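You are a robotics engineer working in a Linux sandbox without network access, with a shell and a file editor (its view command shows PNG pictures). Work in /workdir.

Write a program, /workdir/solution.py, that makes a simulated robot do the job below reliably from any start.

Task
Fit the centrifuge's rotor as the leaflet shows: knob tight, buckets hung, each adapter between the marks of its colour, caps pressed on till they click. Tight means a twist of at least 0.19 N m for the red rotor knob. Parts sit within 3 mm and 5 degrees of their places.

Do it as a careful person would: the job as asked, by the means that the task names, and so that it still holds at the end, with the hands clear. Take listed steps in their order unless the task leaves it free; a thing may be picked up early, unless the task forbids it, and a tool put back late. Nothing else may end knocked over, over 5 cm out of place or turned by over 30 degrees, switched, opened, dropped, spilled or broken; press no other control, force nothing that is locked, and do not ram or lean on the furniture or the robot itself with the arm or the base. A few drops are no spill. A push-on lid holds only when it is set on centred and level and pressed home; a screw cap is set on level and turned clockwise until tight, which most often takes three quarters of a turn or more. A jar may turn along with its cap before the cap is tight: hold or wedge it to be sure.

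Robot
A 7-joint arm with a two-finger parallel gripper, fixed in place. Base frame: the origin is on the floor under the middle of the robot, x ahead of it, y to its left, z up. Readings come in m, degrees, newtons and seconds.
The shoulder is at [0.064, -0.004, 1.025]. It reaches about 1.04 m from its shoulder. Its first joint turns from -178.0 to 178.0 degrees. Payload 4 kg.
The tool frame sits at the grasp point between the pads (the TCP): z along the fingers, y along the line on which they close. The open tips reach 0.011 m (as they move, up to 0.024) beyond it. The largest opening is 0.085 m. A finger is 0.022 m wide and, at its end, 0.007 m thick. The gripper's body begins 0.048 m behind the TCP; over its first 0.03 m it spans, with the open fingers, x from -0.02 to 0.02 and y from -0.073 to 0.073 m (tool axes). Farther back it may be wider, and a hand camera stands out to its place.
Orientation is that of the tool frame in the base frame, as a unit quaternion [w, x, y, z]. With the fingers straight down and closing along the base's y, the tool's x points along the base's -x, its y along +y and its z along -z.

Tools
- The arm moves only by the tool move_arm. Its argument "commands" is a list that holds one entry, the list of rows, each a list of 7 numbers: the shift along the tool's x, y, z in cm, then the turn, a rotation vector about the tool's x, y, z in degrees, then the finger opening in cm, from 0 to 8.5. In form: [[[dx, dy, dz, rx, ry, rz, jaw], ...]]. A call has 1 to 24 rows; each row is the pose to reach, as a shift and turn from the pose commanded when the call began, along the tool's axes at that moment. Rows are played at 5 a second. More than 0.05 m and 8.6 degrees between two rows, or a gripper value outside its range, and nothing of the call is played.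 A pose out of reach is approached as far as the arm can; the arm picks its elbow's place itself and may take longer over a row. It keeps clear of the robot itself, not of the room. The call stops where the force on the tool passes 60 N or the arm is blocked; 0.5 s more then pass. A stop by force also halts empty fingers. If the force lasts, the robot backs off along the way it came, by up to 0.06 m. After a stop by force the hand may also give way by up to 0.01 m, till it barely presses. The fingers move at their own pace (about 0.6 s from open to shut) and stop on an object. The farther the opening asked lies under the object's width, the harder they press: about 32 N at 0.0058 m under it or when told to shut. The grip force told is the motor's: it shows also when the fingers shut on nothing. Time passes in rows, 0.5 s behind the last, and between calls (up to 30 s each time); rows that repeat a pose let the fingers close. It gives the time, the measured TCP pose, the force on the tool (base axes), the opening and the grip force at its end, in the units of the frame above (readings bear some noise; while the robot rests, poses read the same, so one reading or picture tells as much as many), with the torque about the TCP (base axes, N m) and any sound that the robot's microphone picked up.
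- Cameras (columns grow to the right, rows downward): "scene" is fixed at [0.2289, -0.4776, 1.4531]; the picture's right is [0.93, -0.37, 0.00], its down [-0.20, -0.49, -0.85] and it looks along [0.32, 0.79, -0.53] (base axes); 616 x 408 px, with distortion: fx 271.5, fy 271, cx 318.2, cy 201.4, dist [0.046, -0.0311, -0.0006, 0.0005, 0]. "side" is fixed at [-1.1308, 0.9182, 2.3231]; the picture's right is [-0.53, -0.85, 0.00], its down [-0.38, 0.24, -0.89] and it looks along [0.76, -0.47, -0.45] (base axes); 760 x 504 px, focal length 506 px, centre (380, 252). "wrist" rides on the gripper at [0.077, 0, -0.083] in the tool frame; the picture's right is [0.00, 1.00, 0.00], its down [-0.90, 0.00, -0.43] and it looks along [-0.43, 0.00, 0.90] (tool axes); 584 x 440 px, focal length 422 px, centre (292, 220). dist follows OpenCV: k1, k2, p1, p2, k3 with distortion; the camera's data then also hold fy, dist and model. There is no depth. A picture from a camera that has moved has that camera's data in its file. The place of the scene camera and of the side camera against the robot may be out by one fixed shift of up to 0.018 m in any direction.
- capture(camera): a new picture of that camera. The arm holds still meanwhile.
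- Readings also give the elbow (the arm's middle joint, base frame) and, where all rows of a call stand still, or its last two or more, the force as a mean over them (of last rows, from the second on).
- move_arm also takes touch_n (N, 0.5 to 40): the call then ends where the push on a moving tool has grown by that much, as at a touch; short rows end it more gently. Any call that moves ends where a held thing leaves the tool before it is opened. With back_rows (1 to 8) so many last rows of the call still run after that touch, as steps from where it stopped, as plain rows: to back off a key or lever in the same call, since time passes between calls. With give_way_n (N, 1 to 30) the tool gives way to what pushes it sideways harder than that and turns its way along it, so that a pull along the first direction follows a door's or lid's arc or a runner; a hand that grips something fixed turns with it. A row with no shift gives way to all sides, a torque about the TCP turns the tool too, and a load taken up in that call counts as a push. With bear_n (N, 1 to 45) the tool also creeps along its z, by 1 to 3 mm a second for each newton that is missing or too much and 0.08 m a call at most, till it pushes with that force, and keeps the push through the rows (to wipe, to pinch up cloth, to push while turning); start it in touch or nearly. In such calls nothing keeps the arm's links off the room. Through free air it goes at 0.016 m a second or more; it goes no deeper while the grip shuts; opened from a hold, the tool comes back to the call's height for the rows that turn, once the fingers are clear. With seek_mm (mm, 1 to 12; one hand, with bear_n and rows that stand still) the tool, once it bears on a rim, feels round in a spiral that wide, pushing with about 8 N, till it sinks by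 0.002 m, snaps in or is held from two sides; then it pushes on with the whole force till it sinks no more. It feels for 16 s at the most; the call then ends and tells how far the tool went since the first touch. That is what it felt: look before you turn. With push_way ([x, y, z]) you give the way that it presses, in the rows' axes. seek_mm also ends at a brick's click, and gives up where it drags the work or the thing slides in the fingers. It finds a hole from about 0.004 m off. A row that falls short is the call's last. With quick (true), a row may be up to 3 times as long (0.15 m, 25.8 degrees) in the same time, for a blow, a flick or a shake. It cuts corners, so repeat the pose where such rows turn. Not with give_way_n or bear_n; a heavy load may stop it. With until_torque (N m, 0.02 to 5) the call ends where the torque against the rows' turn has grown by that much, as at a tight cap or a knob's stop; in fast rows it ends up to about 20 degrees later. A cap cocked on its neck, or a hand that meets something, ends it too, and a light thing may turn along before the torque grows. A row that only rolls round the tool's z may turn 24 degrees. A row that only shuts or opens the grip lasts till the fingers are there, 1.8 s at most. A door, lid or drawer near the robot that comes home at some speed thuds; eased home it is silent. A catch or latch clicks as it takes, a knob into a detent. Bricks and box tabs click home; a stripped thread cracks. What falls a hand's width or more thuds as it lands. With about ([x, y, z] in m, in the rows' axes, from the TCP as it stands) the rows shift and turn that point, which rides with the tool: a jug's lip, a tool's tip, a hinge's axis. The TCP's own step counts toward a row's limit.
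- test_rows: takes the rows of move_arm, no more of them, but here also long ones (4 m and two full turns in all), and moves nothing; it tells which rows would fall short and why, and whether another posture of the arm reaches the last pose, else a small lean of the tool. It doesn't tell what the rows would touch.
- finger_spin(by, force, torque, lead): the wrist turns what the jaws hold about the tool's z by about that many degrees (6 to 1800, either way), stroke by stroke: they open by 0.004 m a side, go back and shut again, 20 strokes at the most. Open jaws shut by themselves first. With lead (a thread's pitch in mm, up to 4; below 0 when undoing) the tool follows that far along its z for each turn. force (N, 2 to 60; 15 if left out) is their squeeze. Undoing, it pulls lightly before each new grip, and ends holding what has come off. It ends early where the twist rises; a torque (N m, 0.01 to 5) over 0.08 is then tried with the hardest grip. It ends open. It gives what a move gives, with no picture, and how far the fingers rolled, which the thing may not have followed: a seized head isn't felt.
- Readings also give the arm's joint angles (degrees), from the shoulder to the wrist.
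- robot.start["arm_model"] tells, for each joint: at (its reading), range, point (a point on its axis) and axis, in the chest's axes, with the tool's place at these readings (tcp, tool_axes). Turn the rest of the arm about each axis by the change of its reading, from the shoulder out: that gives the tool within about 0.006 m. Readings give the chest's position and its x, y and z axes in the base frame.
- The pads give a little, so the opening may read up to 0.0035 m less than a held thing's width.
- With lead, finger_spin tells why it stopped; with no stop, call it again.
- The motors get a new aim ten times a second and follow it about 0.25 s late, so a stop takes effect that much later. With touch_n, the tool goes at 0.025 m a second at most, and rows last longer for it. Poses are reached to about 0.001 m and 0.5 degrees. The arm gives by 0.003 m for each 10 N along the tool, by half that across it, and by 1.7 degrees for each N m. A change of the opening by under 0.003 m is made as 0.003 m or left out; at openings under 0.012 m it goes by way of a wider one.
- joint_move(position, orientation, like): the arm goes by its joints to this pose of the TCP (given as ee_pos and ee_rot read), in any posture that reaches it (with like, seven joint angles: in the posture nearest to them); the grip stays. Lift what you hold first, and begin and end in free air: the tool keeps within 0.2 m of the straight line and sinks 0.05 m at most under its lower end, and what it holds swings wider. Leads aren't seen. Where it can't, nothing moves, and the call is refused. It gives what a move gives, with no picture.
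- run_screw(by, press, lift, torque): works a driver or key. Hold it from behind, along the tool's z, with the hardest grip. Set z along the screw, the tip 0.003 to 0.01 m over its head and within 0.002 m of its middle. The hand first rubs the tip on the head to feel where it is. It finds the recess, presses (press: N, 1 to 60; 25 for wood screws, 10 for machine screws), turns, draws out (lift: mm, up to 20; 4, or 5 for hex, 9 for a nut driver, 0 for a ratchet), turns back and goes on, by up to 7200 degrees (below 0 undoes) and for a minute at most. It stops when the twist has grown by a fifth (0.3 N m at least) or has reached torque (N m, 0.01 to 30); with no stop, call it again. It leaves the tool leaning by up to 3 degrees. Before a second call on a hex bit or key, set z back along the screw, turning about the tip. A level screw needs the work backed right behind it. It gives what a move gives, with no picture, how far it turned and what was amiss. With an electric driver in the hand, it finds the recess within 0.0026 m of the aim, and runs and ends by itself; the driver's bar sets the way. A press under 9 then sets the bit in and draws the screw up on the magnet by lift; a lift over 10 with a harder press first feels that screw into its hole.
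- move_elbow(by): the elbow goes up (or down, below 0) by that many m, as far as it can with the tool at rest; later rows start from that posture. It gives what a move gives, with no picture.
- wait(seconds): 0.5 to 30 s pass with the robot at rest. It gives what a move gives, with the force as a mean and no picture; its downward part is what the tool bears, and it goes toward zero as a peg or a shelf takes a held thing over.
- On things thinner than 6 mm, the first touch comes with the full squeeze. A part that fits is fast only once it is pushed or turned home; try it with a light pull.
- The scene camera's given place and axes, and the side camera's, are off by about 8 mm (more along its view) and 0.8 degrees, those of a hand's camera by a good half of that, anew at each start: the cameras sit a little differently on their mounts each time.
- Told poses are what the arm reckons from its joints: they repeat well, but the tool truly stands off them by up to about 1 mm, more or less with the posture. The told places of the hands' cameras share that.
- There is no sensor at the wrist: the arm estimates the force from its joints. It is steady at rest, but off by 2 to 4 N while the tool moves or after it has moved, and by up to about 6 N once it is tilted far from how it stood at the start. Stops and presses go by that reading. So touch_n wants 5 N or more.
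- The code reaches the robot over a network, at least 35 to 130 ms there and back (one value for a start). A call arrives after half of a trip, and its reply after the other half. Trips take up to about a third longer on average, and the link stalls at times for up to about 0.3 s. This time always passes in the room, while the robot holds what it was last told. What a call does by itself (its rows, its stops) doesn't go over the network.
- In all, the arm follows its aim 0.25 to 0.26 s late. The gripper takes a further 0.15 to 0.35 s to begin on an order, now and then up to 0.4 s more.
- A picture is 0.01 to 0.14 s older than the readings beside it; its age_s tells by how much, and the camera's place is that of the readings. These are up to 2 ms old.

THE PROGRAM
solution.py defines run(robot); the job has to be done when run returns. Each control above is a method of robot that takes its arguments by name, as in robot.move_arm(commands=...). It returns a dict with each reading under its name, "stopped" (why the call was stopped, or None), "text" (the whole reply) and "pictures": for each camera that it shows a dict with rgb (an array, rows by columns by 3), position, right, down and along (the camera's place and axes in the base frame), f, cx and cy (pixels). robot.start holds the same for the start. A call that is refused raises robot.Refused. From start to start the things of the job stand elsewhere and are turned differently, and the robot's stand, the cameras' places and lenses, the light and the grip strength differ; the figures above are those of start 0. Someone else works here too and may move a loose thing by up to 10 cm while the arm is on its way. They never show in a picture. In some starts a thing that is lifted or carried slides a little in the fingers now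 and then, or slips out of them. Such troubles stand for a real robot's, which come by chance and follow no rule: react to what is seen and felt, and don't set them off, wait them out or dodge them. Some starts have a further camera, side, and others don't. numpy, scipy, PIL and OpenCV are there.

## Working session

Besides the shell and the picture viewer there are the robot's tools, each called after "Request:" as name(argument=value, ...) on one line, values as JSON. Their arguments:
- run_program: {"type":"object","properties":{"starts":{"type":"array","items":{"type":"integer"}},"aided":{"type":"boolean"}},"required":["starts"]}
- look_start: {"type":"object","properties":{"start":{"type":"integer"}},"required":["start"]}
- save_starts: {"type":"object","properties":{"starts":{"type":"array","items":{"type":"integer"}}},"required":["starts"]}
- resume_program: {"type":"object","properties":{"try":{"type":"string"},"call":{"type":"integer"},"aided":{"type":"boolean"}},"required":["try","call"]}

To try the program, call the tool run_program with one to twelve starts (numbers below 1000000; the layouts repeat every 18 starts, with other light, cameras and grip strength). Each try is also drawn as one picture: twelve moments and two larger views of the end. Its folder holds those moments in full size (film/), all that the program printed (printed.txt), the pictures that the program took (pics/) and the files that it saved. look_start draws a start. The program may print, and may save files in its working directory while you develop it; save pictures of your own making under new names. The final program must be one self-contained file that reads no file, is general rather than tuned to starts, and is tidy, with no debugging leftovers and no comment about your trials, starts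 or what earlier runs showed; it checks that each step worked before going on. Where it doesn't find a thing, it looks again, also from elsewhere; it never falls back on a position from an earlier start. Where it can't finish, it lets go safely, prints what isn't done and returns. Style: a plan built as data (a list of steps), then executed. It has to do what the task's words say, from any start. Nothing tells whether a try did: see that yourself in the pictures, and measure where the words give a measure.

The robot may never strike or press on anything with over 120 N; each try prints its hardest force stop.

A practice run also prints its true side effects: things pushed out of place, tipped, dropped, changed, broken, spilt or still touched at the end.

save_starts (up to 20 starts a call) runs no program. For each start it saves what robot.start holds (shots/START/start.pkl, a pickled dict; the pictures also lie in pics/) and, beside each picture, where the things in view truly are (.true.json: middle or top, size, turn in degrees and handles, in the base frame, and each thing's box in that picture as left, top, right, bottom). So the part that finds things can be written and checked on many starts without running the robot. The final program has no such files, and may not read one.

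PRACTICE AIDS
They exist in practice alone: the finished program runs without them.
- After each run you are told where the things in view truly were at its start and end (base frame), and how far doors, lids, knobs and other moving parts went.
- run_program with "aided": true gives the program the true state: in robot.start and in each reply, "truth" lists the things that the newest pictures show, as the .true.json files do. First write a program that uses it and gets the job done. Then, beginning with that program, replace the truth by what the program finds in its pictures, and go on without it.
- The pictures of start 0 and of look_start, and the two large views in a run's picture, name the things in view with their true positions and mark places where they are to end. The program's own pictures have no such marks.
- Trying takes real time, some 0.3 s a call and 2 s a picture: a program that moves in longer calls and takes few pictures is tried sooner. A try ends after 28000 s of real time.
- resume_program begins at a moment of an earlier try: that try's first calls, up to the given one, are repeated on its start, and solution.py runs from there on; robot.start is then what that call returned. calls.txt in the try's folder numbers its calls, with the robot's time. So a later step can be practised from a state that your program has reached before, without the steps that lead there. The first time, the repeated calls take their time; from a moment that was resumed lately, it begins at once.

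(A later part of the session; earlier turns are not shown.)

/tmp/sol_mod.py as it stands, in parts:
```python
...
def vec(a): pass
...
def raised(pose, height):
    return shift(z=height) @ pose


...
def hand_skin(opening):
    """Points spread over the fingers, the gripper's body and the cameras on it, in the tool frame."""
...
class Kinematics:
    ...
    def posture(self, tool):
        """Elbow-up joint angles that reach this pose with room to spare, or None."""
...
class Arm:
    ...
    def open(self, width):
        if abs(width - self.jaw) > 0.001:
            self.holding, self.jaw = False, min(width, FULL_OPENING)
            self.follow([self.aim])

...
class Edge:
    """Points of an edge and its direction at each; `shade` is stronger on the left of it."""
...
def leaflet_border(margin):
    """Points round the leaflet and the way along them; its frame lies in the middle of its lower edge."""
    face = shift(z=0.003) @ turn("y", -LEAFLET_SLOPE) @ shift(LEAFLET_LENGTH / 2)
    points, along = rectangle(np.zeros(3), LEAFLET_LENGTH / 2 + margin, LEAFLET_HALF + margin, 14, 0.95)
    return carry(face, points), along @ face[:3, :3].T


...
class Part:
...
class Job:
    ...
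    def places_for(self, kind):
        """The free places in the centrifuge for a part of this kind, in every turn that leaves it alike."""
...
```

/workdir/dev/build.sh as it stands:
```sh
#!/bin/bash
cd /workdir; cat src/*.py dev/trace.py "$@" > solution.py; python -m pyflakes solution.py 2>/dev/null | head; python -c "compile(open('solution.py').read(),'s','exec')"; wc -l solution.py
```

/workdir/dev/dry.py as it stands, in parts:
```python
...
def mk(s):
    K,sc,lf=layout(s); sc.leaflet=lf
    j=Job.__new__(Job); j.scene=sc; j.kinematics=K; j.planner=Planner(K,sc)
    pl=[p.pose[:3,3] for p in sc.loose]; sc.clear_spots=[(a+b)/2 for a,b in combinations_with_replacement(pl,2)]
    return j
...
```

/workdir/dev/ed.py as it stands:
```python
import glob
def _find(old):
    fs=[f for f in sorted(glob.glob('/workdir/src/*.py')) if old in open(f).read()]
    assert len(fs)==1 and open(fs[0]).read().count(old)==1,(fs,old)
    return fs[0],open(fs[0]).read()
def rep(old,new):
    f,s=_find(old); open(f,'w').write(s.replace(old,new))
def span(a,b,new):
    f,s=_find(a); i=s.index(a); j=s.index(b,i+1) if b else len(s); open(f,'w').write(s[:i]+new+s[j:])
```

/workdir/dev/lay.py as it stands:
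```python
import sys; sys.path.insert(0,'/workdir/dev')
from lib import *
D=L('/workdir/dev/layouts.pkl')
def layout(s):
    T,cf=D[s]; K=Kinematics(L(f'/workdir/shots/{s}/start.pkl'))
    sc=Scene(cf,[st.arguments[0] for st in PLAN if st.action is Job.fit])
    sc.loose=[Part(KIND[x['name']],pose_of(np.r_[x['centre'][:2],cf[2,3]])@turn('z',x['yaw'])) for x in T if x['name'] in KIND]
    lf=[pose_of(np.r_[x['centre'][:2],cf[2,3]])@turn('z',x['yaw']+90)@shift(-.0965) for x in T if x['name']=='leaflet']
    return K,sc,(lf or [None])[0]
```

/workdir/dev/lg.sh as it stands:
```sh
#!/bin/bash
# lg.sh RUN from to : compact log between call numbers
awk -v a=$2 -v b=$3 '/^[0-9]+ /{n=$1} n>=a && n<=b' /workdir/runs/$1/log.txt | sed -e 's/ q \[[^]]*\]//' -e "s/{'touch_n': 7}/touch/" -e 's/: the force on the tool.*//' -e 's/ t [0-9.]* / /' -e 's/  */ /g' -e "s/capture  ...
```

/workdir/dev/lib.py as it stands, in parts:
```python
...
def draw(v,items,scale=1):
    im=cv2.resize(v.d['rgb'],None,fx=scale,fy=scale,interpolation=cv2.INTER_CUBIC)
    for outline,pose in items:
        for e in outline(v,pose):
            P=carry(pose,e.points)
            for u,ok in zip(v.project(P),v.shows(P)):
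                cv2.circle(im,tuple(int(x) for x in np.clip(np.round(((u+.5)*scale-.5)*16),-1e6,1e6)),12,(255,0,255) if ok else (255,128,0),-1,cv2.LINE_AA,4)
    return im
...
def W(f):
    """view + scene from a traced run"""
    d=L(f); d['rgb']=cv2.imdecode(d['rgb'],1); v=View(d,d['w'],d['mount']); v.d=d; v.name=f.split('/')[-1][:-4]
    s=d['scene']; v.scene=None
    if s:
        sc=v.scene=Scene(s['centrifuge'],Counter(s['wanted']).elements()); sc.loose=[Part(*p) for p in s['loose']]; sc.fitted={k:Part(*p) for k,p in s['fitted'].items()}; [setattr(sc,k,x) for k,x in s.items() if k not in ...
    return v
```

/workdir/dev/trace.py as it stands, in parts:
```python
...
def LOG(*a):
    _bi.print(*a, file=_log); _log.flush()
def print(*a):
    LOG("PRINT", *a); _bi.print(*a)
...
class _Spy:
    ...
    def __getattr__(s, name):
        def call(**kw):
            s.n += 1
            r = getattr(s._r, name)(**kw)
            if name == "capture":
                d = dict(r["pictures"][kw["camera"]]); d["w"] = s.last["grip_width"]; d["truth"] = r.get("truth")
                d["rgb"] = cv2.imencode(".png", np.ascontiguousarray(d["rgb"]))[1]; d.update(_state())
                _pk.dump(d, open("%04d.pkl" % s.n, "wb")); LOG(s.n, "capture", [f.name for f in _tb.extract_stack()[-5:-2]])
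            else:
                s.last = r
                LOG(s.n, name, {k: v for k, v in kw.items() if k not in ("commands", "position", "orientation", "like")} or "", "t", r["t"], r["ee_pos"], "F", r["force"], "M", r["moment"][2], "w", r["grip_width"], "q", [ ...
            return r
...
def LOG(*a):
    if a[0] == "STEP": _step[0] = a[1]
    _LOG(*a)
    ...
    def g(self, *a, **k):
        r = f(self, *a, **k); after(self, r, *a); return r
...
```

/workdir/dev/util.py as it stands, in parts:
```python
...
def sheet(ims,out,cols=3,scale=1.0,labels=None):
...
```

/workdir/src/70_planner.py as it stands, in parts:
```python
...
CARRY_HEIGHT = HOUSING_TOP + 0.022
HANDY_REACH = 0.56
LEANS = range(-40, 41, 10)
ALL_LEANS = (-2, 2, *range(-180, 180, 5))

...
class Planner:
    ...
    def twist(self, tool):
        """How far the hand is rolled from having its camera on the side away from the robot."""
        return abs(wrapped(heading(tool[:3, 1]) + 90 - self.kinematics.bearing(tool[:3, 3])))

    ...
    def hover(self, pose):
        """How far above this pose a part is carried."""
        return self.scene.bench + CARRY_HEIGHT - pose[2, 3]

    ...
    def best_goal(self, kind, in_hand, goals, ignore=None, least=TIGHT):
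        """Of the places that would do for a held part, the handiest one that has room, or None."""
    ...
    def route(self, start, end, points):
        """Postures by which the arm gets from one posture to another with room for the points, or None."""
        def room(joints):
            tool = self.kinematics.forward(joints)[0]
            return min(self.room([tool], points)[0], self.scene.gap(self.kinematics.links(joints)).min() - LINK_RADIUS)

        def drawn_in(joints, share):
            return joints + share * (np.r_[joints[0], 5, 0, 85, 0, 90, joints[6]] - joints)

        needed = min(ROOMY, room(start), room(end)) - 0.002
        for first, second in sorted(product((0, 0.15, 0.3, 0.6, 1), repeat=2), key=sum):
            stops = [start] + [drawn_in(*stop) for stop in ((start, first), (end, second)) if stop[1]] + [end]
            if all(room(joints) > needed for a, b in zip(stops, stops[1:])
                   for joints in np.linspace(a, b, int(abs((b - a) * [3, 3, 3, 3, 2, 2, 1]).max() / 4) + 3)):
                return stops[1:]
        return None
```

```bash
cd /workdir && dev/lg.sh 018_start11 78 102 140; dev/lg.sh 018_start11 157 186; dev/lg.sh 018_start17 250 266;  dev/lg.sh 018_start17 392 418
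```

```text
78 finger_spin {'by': 360, 'force': 20, 'torque': 0.3, 'lead': 1.25} [0.4375, 0.3878, 0.895] F [-1.6, 0.3, 0.1] M 0.03 w 0.0475 
79 finger_spin {'by': 360, 'force': 20, 'torque': 0.3, 'lead': 1.25} [0.437, 0.3874, 0.8938] F [-0.3, -0.2, 1.2] M 0.05 w 0.0475 
80 finger_spin {'by': 360, 'force': 20, 'torque': 0.3, 'lead': 1.25} [0.437, 0.3874, 0.8925] F [-0.5, 0.3, 1.5] M 0.06 w 0.0475 
81 finger_spin {'by': 360, 'force': 20, 'torque': 0.3, 'lead': 1.25} [0.437, 0.3876, 0.8912] F [0.5, -0.1, 1.0] M 0.02 w 0.0475 
82 finger_spin {'by': 360, 'force': 20, 'torque': 0.3, 'lead': 1.25} [0.4373, 0.3873, 0.8901] F [0.0, 0.0, 0.7] M 0.04 w 0.0475 
83 finger_spin {'by': 360, 'force': 20, 'torque': 0.3, 'lead': 1.25} [0.4371, 0.3871, 0.8896] F [-1.2, 0.0, 1.2] M 0.03 w 0.0472 the twist a
84 move_arm [0.4371, 0.3871, 0.8896] F [-1.1, 0.0, 1.4] M 0.02 w 0.0308 
85 move_arm [0.437, 0.3871, 0.8896] F [0.2, -0.9, 1.2] M 0.34 w 0.0308 
86 move_arm [0.437, 0.3871, 0.8896] F [-0.7, -1.0, 1.0] M 0.25 w 0.0308 
87 move_arm [0.437, 0.3871, 0.8896] F [-0.9, -0.8, 1.6] M 0.26 w 0.0308 
88 move_arm [0.4369, 0.3872, 0.8896] F [-0.5, -1.0, 1.6] M 0.54 w 0.0308 
89 move_arm [0.4368, 0.3877, 0.8895] F [0.0, -0.6, 2.1] M 0.53 w 0.0311 
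90 move_arm [0.437, 0.3869, 0.8895] F [-0.6, 0.0, 0.8] M 0.44 w 0.0317 
91 move_arm [0.437, 0.3867, 0.8894] F [-0.9, -1.4, 1.1] M 0.41 w 0.0317 
92 move_arm [0.4369, 0.3873, 0.8894] F [-0.2, -0.5, -0.4] M 0.43 w 0.0317 
93 move_arm [0.4369, 0.3874, 0.8894] F [-0.4, -0.2, 1.9] M 0.19 w 0.032 
94 move_arm [0.437, 0.3869, 0.8894] F [-0.6, -0.7, 1.4] M 0.19 w 0.032 
95 move_arm [0.437, 0.3874, 0.8894] F [-0.5, 1.7, -0.2] M 0.2 w 0.032 
96 move_arm [0.4369, 0.3868, 0.8894] F [-0.2, -0.7, 1.1] M 0.14 w 0.032 
97 move_arm [0.437, 0.3872, 0.8894] F [0.3, 0.4, -2.1] M 0.17 w 0.032 
98 move_arm [0.4369, 0.3867, 0.8894] F [-1.5, -1.3, 1.0] M 0.02 w 0.0317 
99 move_arm [0.4369, 0.3872, 0.8894] F [0.6, 0.1, 0.7] M 0.02 w 0.0317 
100 move_arm [0.4369, 0.3867, 0.8894] F [-1.7, -0.9, 0.8] M 0.0 w 0.0311 
101 move_arm [0.4369, 0.3867, 0.8894] F [-1.2, -0.2, 0.5] M -0.16 w 0.0475 
 twist 0.03 [0.34, 0.25, 0.26, 0.54, 0.53, 0.44, 0.41, 0.43, 0.19, 0.19, 0.2, 0.14, 0.17, 0.02, 0.02, 0.0] -0.16 0.5683333333333334
102 move_arm [0.4371, 0.3868, 0.9398] F [-0.5, -1.2, -0.8] M -0.11 w 0.0475 
157 cap
 inspect ('rotor', None) 1.0 [ 0.4 -0.1 92.8 -0. 0. -88.6]
 inspect ('knob', None) 0.99 [ 0.2 0.2 122.9 0. -0. 0. ]
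 inspect ('bucket', 2) 0.72 [ 0.2 61.8 50.2 -0. 0. -89.6]
 inspect ('bucket', 0) 0.8 [ 2.2 -62.1 50. -0. -0. -88.8]
STEP hang bucket 3
 grasp bucket [ -49. -160. 38.] merit 8.1 lean 20 twist 69 open 0.066 away [ 0. -0. 0.17]
 grasp bucket [-140. -164. 38.] merit 10.1 lean 10 twist 59 open 0.066 away [-0. 0. 0.17]
158 joint_move [0.5341, 0.2459, 0.9951] F [-2.5, -0.1, 0.8] M -0.29 w 0.0851 
159 move_arm [0.534, 0.246, 0.995] F [-2.4, 0.0, 0.6] M -0.28 w 0.0664 
160 cap
 loose buc(-48,-160) buc(-140,-164) blu(-5,406) yel(57,390) cap(-145,-408) cap(15,-343) cap(186,-188) cap(140,-284) blu(38,253) yel(186,90) missing {}
161 move_arm [0.5338, 0.2455, 0.8633] F [-1.9, -0.3, 1.2] M -0.12 w 0.0664 
162 cap
 loose buc(-48,-159) buc(-140,-162) blu(-5,406) yel(57,390) cap(-145,-408) cap(15,-343) cap(186,-188) cap(140,-284) blu(38,253) yel(186,90) missing {}
163 move_arm touch [0.5334, 0.2462, 0.8233] F [-1.4, -0.9, 0.5] M -0.28 w 0.0664 
164 cap
 loose buc(-48,-158) buc(-140,-162) blu(-5,406) yel(57,390) cap(-145,-408) cap(15,-343) cap(186,-188) cap(140,-284) blu(38,253) yel(186,90) missing {}
165 move_arm [0.5333, 0.2462, 0.8234] F [-1.4, -0.7, 1.1] M -0.25 w 0.05 
166 move_arm [0.5332, 0.2464, 0.8292] F [0.1, -0.7, -0.5] M -0.17 w 0.05 
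167 move_arm [0.5332, 0.2464, 0.8292] F [0.2, -0.9, -0.5] M -0.17 w 0.05 
168 move_arm [0.5341, 0.2447, 0.996] F [-0.7, 1.3, 0.3] M -0.21 w 0.05 
169 cap
 share 0.91
 held bucket in cf [ -49.4 -161.6 172.7 -1.3 -0.7 -70. ] in hand [11.8 -0.1 44.5] [-20.9 -0.1]
PRINT hang bucket 3: there is no free way to a pose
171 joint_move [0.6145, 0.2422, 0.9947] F [-1.4, 0.7, -0.7] M -0.19 w 0.05 
172 cap
 share 0.92
 held bucket in cf [ -0.1 -224.1 171.9 -0. -0.2 -70.9] in hand [11.9 -0.1 44.5] [-20.9 -0.1]
173 move_arm [0.6138, 0.2427, 0.8327] F [-1.0, 0.1, 0.6] M -0.15 w 0.05 
174 cap
 share 0.8
 held bucket in cf [ -0.2 -223.5 9.8 -0. -0.2 -70.9] in hand [11.9 -0.1 44.5] [-20.9 -0.1]
175 move_arm touch [0.6137, 0.2433, 0.8233] F [-3.1, -0.2, 0.8] M -0.22 w 0.05 stopped in row 4
176 cap
 share 0.8
 held bucket in cf [ -0.3 -223.8 0.1 -0.8 -0.4 -70.8] in hand [12.1 0. 44.3] [-21.6 -0.2]
177 move_arm [0.6149, 0.2421, 0.8232] F [-1.8, -1.1, 2.0] M -0.21 w 0.058 
178 move_arm [0.6143, 0.2424, 0.8681] F [-1.2, 0.6, 1.2] M -0.23 w 0.058 
179 joint_move [0.6487, 0.1721, 1.132] F [-1.8, -0.4, 0.2] M -0.2 w 0.058 
180 move_arm [0.6487, 0.1722, 1.132] F [-1.7, -0.2, 0.3] M -0.2 w 0.0851 
181 cap
 loose buc(-140,-163) cap(-145,-408) cap(15,-343) cap(185,-188) cap(139,-284) buc(0,-225) blu(-5,406) yel(57,390) blu(38,253) yel(186,90) missing {}
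STEP hang bucket 3
 grasp bucket [-140. -164. 38.] merit 10.1 lean 10 twist 59 open 0.066 away [0. 0. 0.17]
 grasp bucket [ -1. -225. 38.] merit 12.0 lean 0 twist 4 open 0.066 away [0. 0. 0.17]
182 joint_move [0.6114, 0.2449, 0.9927] F [0.1, -0.6, 1.3] M -0.02 w 0.0851 
183 move_arm [0.6115, 0.2448, 0.9927] F [0.0, -0.5, 1.4] M -0.02 w 0.0661 
184 cap
 loose buc(-140,-163) cap(-145,-408) cap(15,-343) buc(0,-225) cap(185,-188) cap(139,-284) blu(-5,406) yel(57,390) blu(38,253) yel(186,90) missing {}
185 move_arm [0.6111, 0.2449, 0.8614] F [-1.6, -0.1, 2.3] M -0.03 w 0.0661 
186 cap
 loose cap(15,-343) buc(0,-225) buc(-140,-163) cap(-145,-408) cap(185,-188) cap(139,-284) blu(-5,406) yel(57,390) blu(38,253) yel(186,90) missing {}
250 cap
 loose yel(84,345) yel(107,209) cap(-113,-419) cap(182,-137) cap(4,-376) cap(85,-278) missing {}
251 move_arm [0.3233, 0.5071, 0.8756] F [-0.4, 0.2, -2.2] M 0.17 w 0.0532 
252 cap
 loose yel(84,345) yel(107,209) cap(-113,-419) cap(182,-137) cap(4,-376) cap(85,-278) missing {}
253 move_arm touch [0.3232, 0.5069, 0.8356] F [-0.4, 2.5, -1.1] M 0.21 w 0.0532 
254 cap
 loose yel(84,345) yel(107,209) cap(-113,-419) cap(182,-137) cap(4,-376) cap(85,-278) missing {}
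255 move_arm [0.3232, 0.5067, 0.8362] F [-0.5, 2.1, -0.6] M 0.24 w 0.0356 
256 move_arm [0.3236, 0.5071, 0.8422] F [-0.3, 3.3, -2.2] M -0.01 w 0.0356 
257 move_arm [0.3235, 0.5071, 0.8421] F [-0.3, 3.5, -2.3] M -0.03 w 0.0356 
258 move_arm [0.3236, 0.5071, 0.9132] F [1.0, 4.2, -2.6] M -0.1 w 0.0167 stopped in row 4: the held thing left the tool; the commande
PRINT put yellow adapter 1 between the yellow marks: the part slipped out of the fingers
259 move_arm [0.3234, 0.507, 1.0082] F [1.4, 1.6, -2.2] M 0.07 w 0.0 
260 joint_move [0.2745, 0.39, 1.1323] F [1.6, 4.9, -2.7] M -0.04 w 0.0 
261 move_arm [0.2746, 0.3902, 1.1321] F [1.6, 4.9, -2.8] M -0.04 w 0.0851 
262 cap
 loose yel(107,209) yel(84,346) cap(-113,-419) cap(182,-137) cap(4,-376) cap(85,-278) missing {}
263 joint_move [0.4147, 0.5075, 0.9543] F [1.1, 1.7, -2.8] M 0.29 w 0.0851 
264 cap
265 joint_move [0.2313, 0.508, 0.9547] F [0.5, 2.0, -1.5] M -0.11 w 0.0851 
266 cap
 examine yellow adapter [(np.float64(0.98), 122), (np.float64(0.72), 38), (np.float64(0.2), -71), (np.float64(0.19), -71)]
STEP put yellow adapter 1 between the yellow marks
 grasp yellow adapter [107. 210. 43.] merit 11.5 lean 0 twist 51 open 0.053 away [0. 0. 0.17]
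 grasp yellow adapter [ 85. 347. 43.] merit 12.0 lean 0 twist 3 open 0.053 away [0. 0. 0.17]
392 cap
 inspect ('rotor', None) 1.0 [-0.1 -0.1 93. 0. -0. 91.8]
 inspect ('knob', None) 0.9 [ 0.2 0. 123.1 0. 0. -0. ]
 inspect ('bucket', 1) 0.53 [-62.2 -1.5 50.6 0. 0. 1.7]
 inspect ('blue adapter', 1) 0.99 [ -62.8 -1.6 54.9 0. -0. -106.3]
 inspect ('cap', 3) 0.89 [ 61.5 1. 121.5 0. -0. -166.3]
 inspect ('cap', 2) 0.93 [ 0.7 -62.2 121.5 0. -0. -26.3]
 inspect ('cap', 0) 0.94 [ -1.1 61.4 122. 0. -0. -26.3]
STEP set cap 4 on
 grasp cap [ 182. -137. 13.] None
 grasp cap [ 182. -137. 13.] None
393 joint_move [0.7789, 0.0286, 0.9587] F [3.7, 2.3, -2.2] M 0.5 w 0.0851 
394 move_arm [0.7788, 0.0289, 0.9583] F [3.4, 2.3, -2.2] M 0.48 w 0.0 
395 cap
 loose cap(182,-137) missing {}
396 move_arm [0.7519, 0.1838, 0.8267] F [1.0, 2.1, -1.1] M 0.27 w 0.0 
397 cap
 loose cap(182,-137) missing {}
398 move_arm touch [0.7433, 0.2311, 0.7866] F [-1.4, 0.6, -2.0] M -0.06 w 0.0 
399 cap
 loose cap(182,-137) missing {}
400 move_arm touch [0.7444, 0.2305, 0.7846] F [-0.9, 0.8, 1.6] M 0.08 w 0.0 
401 move_arm [0.7444, 0.2305, 0.7846] F [-2.3, -0.1, 4.1] M 0.08 w 0.0 
402 move_arm [0.7662, 0.1885, 0.7846] F [-1.1, 0.0, 6.5] M 0.02 w 0.0 
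403 move_arm [0.7654, 0.1875, 0.7875] F [0.0, 2.6, -1.6] M 0.03 w 0.0 
404 move_arm [0.7585, -0.0175, 0.9588] F [-0.2, 1.7, -2.2] M 0.02 w 0.0 
405 joint_move [0.7085, -0.0241, 1.1318] F [-1.3, 1.4, -1.0] M -0.14 w 0.0 
406 move_arm [0.7088, -0.024, 1.1315] F [-0.8, 2.0, -2.4] M -0.06 w 0.0851 
407 cap
 loose cap(170,-177) missing {}
STEP set cap 4 on
 grasp cap [ 171. -177. 13.] merit -1.7 lean 30 twist 82 open 0.067 away [ 0.01 -0.1 0.17]
408 joint_move [0.7764, 0.1042, 0.9378] F [-0.6, 1.3, -3.1] M 0.19 w 0.0851 
409 move_arm [0.7761, 0.1038, 0.9388] F [-1.2, 1.2, -3.9] M 0.02 w 0.0671 
410 cap
 loose cap(170,-177) missing {}
411 move_arm [0.7656, 0.1787, 0.8067] F [0.0, -0.7, -0.4] M 0.05 w 0.0671 
412 cap
 loose cap(170,-179) missing {}
413 move_arm touch [0.7636, 0.2013, 0.767] F [0.6, 1.8, -1.1] M 0.11 w 0.0671 
414 cap
 loose cap(170,-178) missing {}
415 move_arm [0.7638, 0.2008, 0.7671] F [0.3, 1.8, -1.3] M 0.09 w 0.0508 
416 move_arm [0.7638, 0.197, 0.7725] F [-1.7, 0.7, -1.7] M -0.11 w 0.0508 
417 move_arm [0.7638, 0.1974, 0.7727] F [-1.7, 0.7, -1.6] M -0.11 w 0.0508 
418 move_arm [0.7763, 0.1038, 0.9395] F [-0.6, 2.4, -2.2] M -0.01 w 0.0508 
```

```bash
cd /workdir && grep -n "^ *1\(69\|70\|71\)\b" runs/018_start11/calls.txt | cut -c1-600; head -5 runs/018_start11/calls.txt | cut -c1-300; grep -l "no free way" runs/*/log.txt
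```

```text
169:169 456.6 s capture
170:170 459.2 s joint_move
171:171 459.3 s capture
1 5.5 s joint_move
2 5.5 s capture
3 8.8 s joint_move
4 8.8 s capture
5 16.9 s joint_move
runs/009_start0/log.txt
runs/018_start11/log.txt
```

```bash
cd /workdir && python - <<'E'
s=open('/workdir/dev/trace.py').read()
s=s.replace("            r = getattr(s._r, name)(**kw)\n","            try: r = getattr(s._r, name)(**kw)\n            except s.Refused as e: LOG(s.n, 'REFUSED', name, e, kw if name != 'move_arm' else ''); raise\n")
open('/workdir/dev/trace.py','w').write(s)
E
cat > /tmp/a.py <<'E'
import sys; sys.path.insert(0,'/workdir/dev')
from dry import *
v=W('runs/018_start11/0169.pkl'); j=mk(11); j.scene=v.scene; j.planner=P=Planner(j.kinematics,v.scene)
held=Part(*v.d['held']); g=P.best_goal('bucket',held.pose,j.places_for('bucket'))
tool=raised(g.pose,P.hover(g.pose))@inv(held.pose); q=j.kinematics.posture(tool)
print(g.seat,v.d['q'],q,P.twist(tool)); print(P.route(v.d['q'],q,np.vstack([hand_skin(.05),held.skin])))
E
OMP_NUM_THREADS=1 python /tmp/a.py
```

```text
1 [ 18.   40.    1.3  60.9 -17.8  89.8 -56.9] [ 49.8737  28.7707   0.      81.1808   8.652   51.5075 155.5879] 163.23454478142202
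[array([ 49.8737,  25.2051,   0.    ,  81.7537,   7.3542,  57.2814, 155.5879]), array([ 49.8737,  28.7707,   0.    ,  81.1808,   8.652 ,  51.5075, 155.5879])]
```

```bash
cd /workdir && cat > /tmp/e.py <<'E'
import sys; sys.path.insert(0,'/workdir/dev')
from ed import *
rep('''                return stops[1:]
''','''                return [joints for a, b in zip(stops, stops[1:])
                        for joints in np.linspace(a, b, int(abs(b - a).max() / LONGEST_SWING) + 2)[1:]]
''')
rep("HANDY_REACH = 0.56\n","HANDY_REACH = 0.56\nLONGEST_SWING = 140\n")
E
python /tmp/e.py; dev/build.sh
cat > dev/sum.sh <<'E'
#!/bin/bash
# sum.sh RUNPREFIX : setbacks with call numbers
for d in /workdir/runs/$1*; do echo "== ${d##*/}"; awk '/^[0-9]+ /{n=$1} /leaflet|PRINT|  examine|REFUSED|Error/{print n, $0}' $d/log.txt | grep -v "rotor is fitted\|resists" | sed 's/np.float64//g' | cut -c1-${2:-150}; done
E
chmod +x dev/sum.sh
cat > /tmp/a.py <<'E'
import sys; sys.path.insert(0,'/workdir/dev')
from lay import *
ims=[]
for s in (11,17):
    v=W(f'runs/018_start{s}/0018.pkl'); sc=W(f'runs/018_start{s}/0020.pkl').scene
    print(vec(inv(sc.centrifuge)@sc.leaflet)); K,s2,lf=layout(s)
    if lf is not None: print('true',vec(inv(s2.centrifuge)@lf))
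    ims.append(draw(v,[(lambda *_: [Edge(*leaflet_border(0), "light")],sc.leaflet)]))
sheet(ims,'v/a.png',2)
E
OMP_NUM_THREADS=1 python /tmp/a.py
```

```text
1721 solution.py
[179.17 406.72   0.     0.    -0.   -18.7 ]
true [179.57 408.25   0.     0.    -0.   -18.93]
[206.09 367.9    0.     0.    -0.   -15.55]
```

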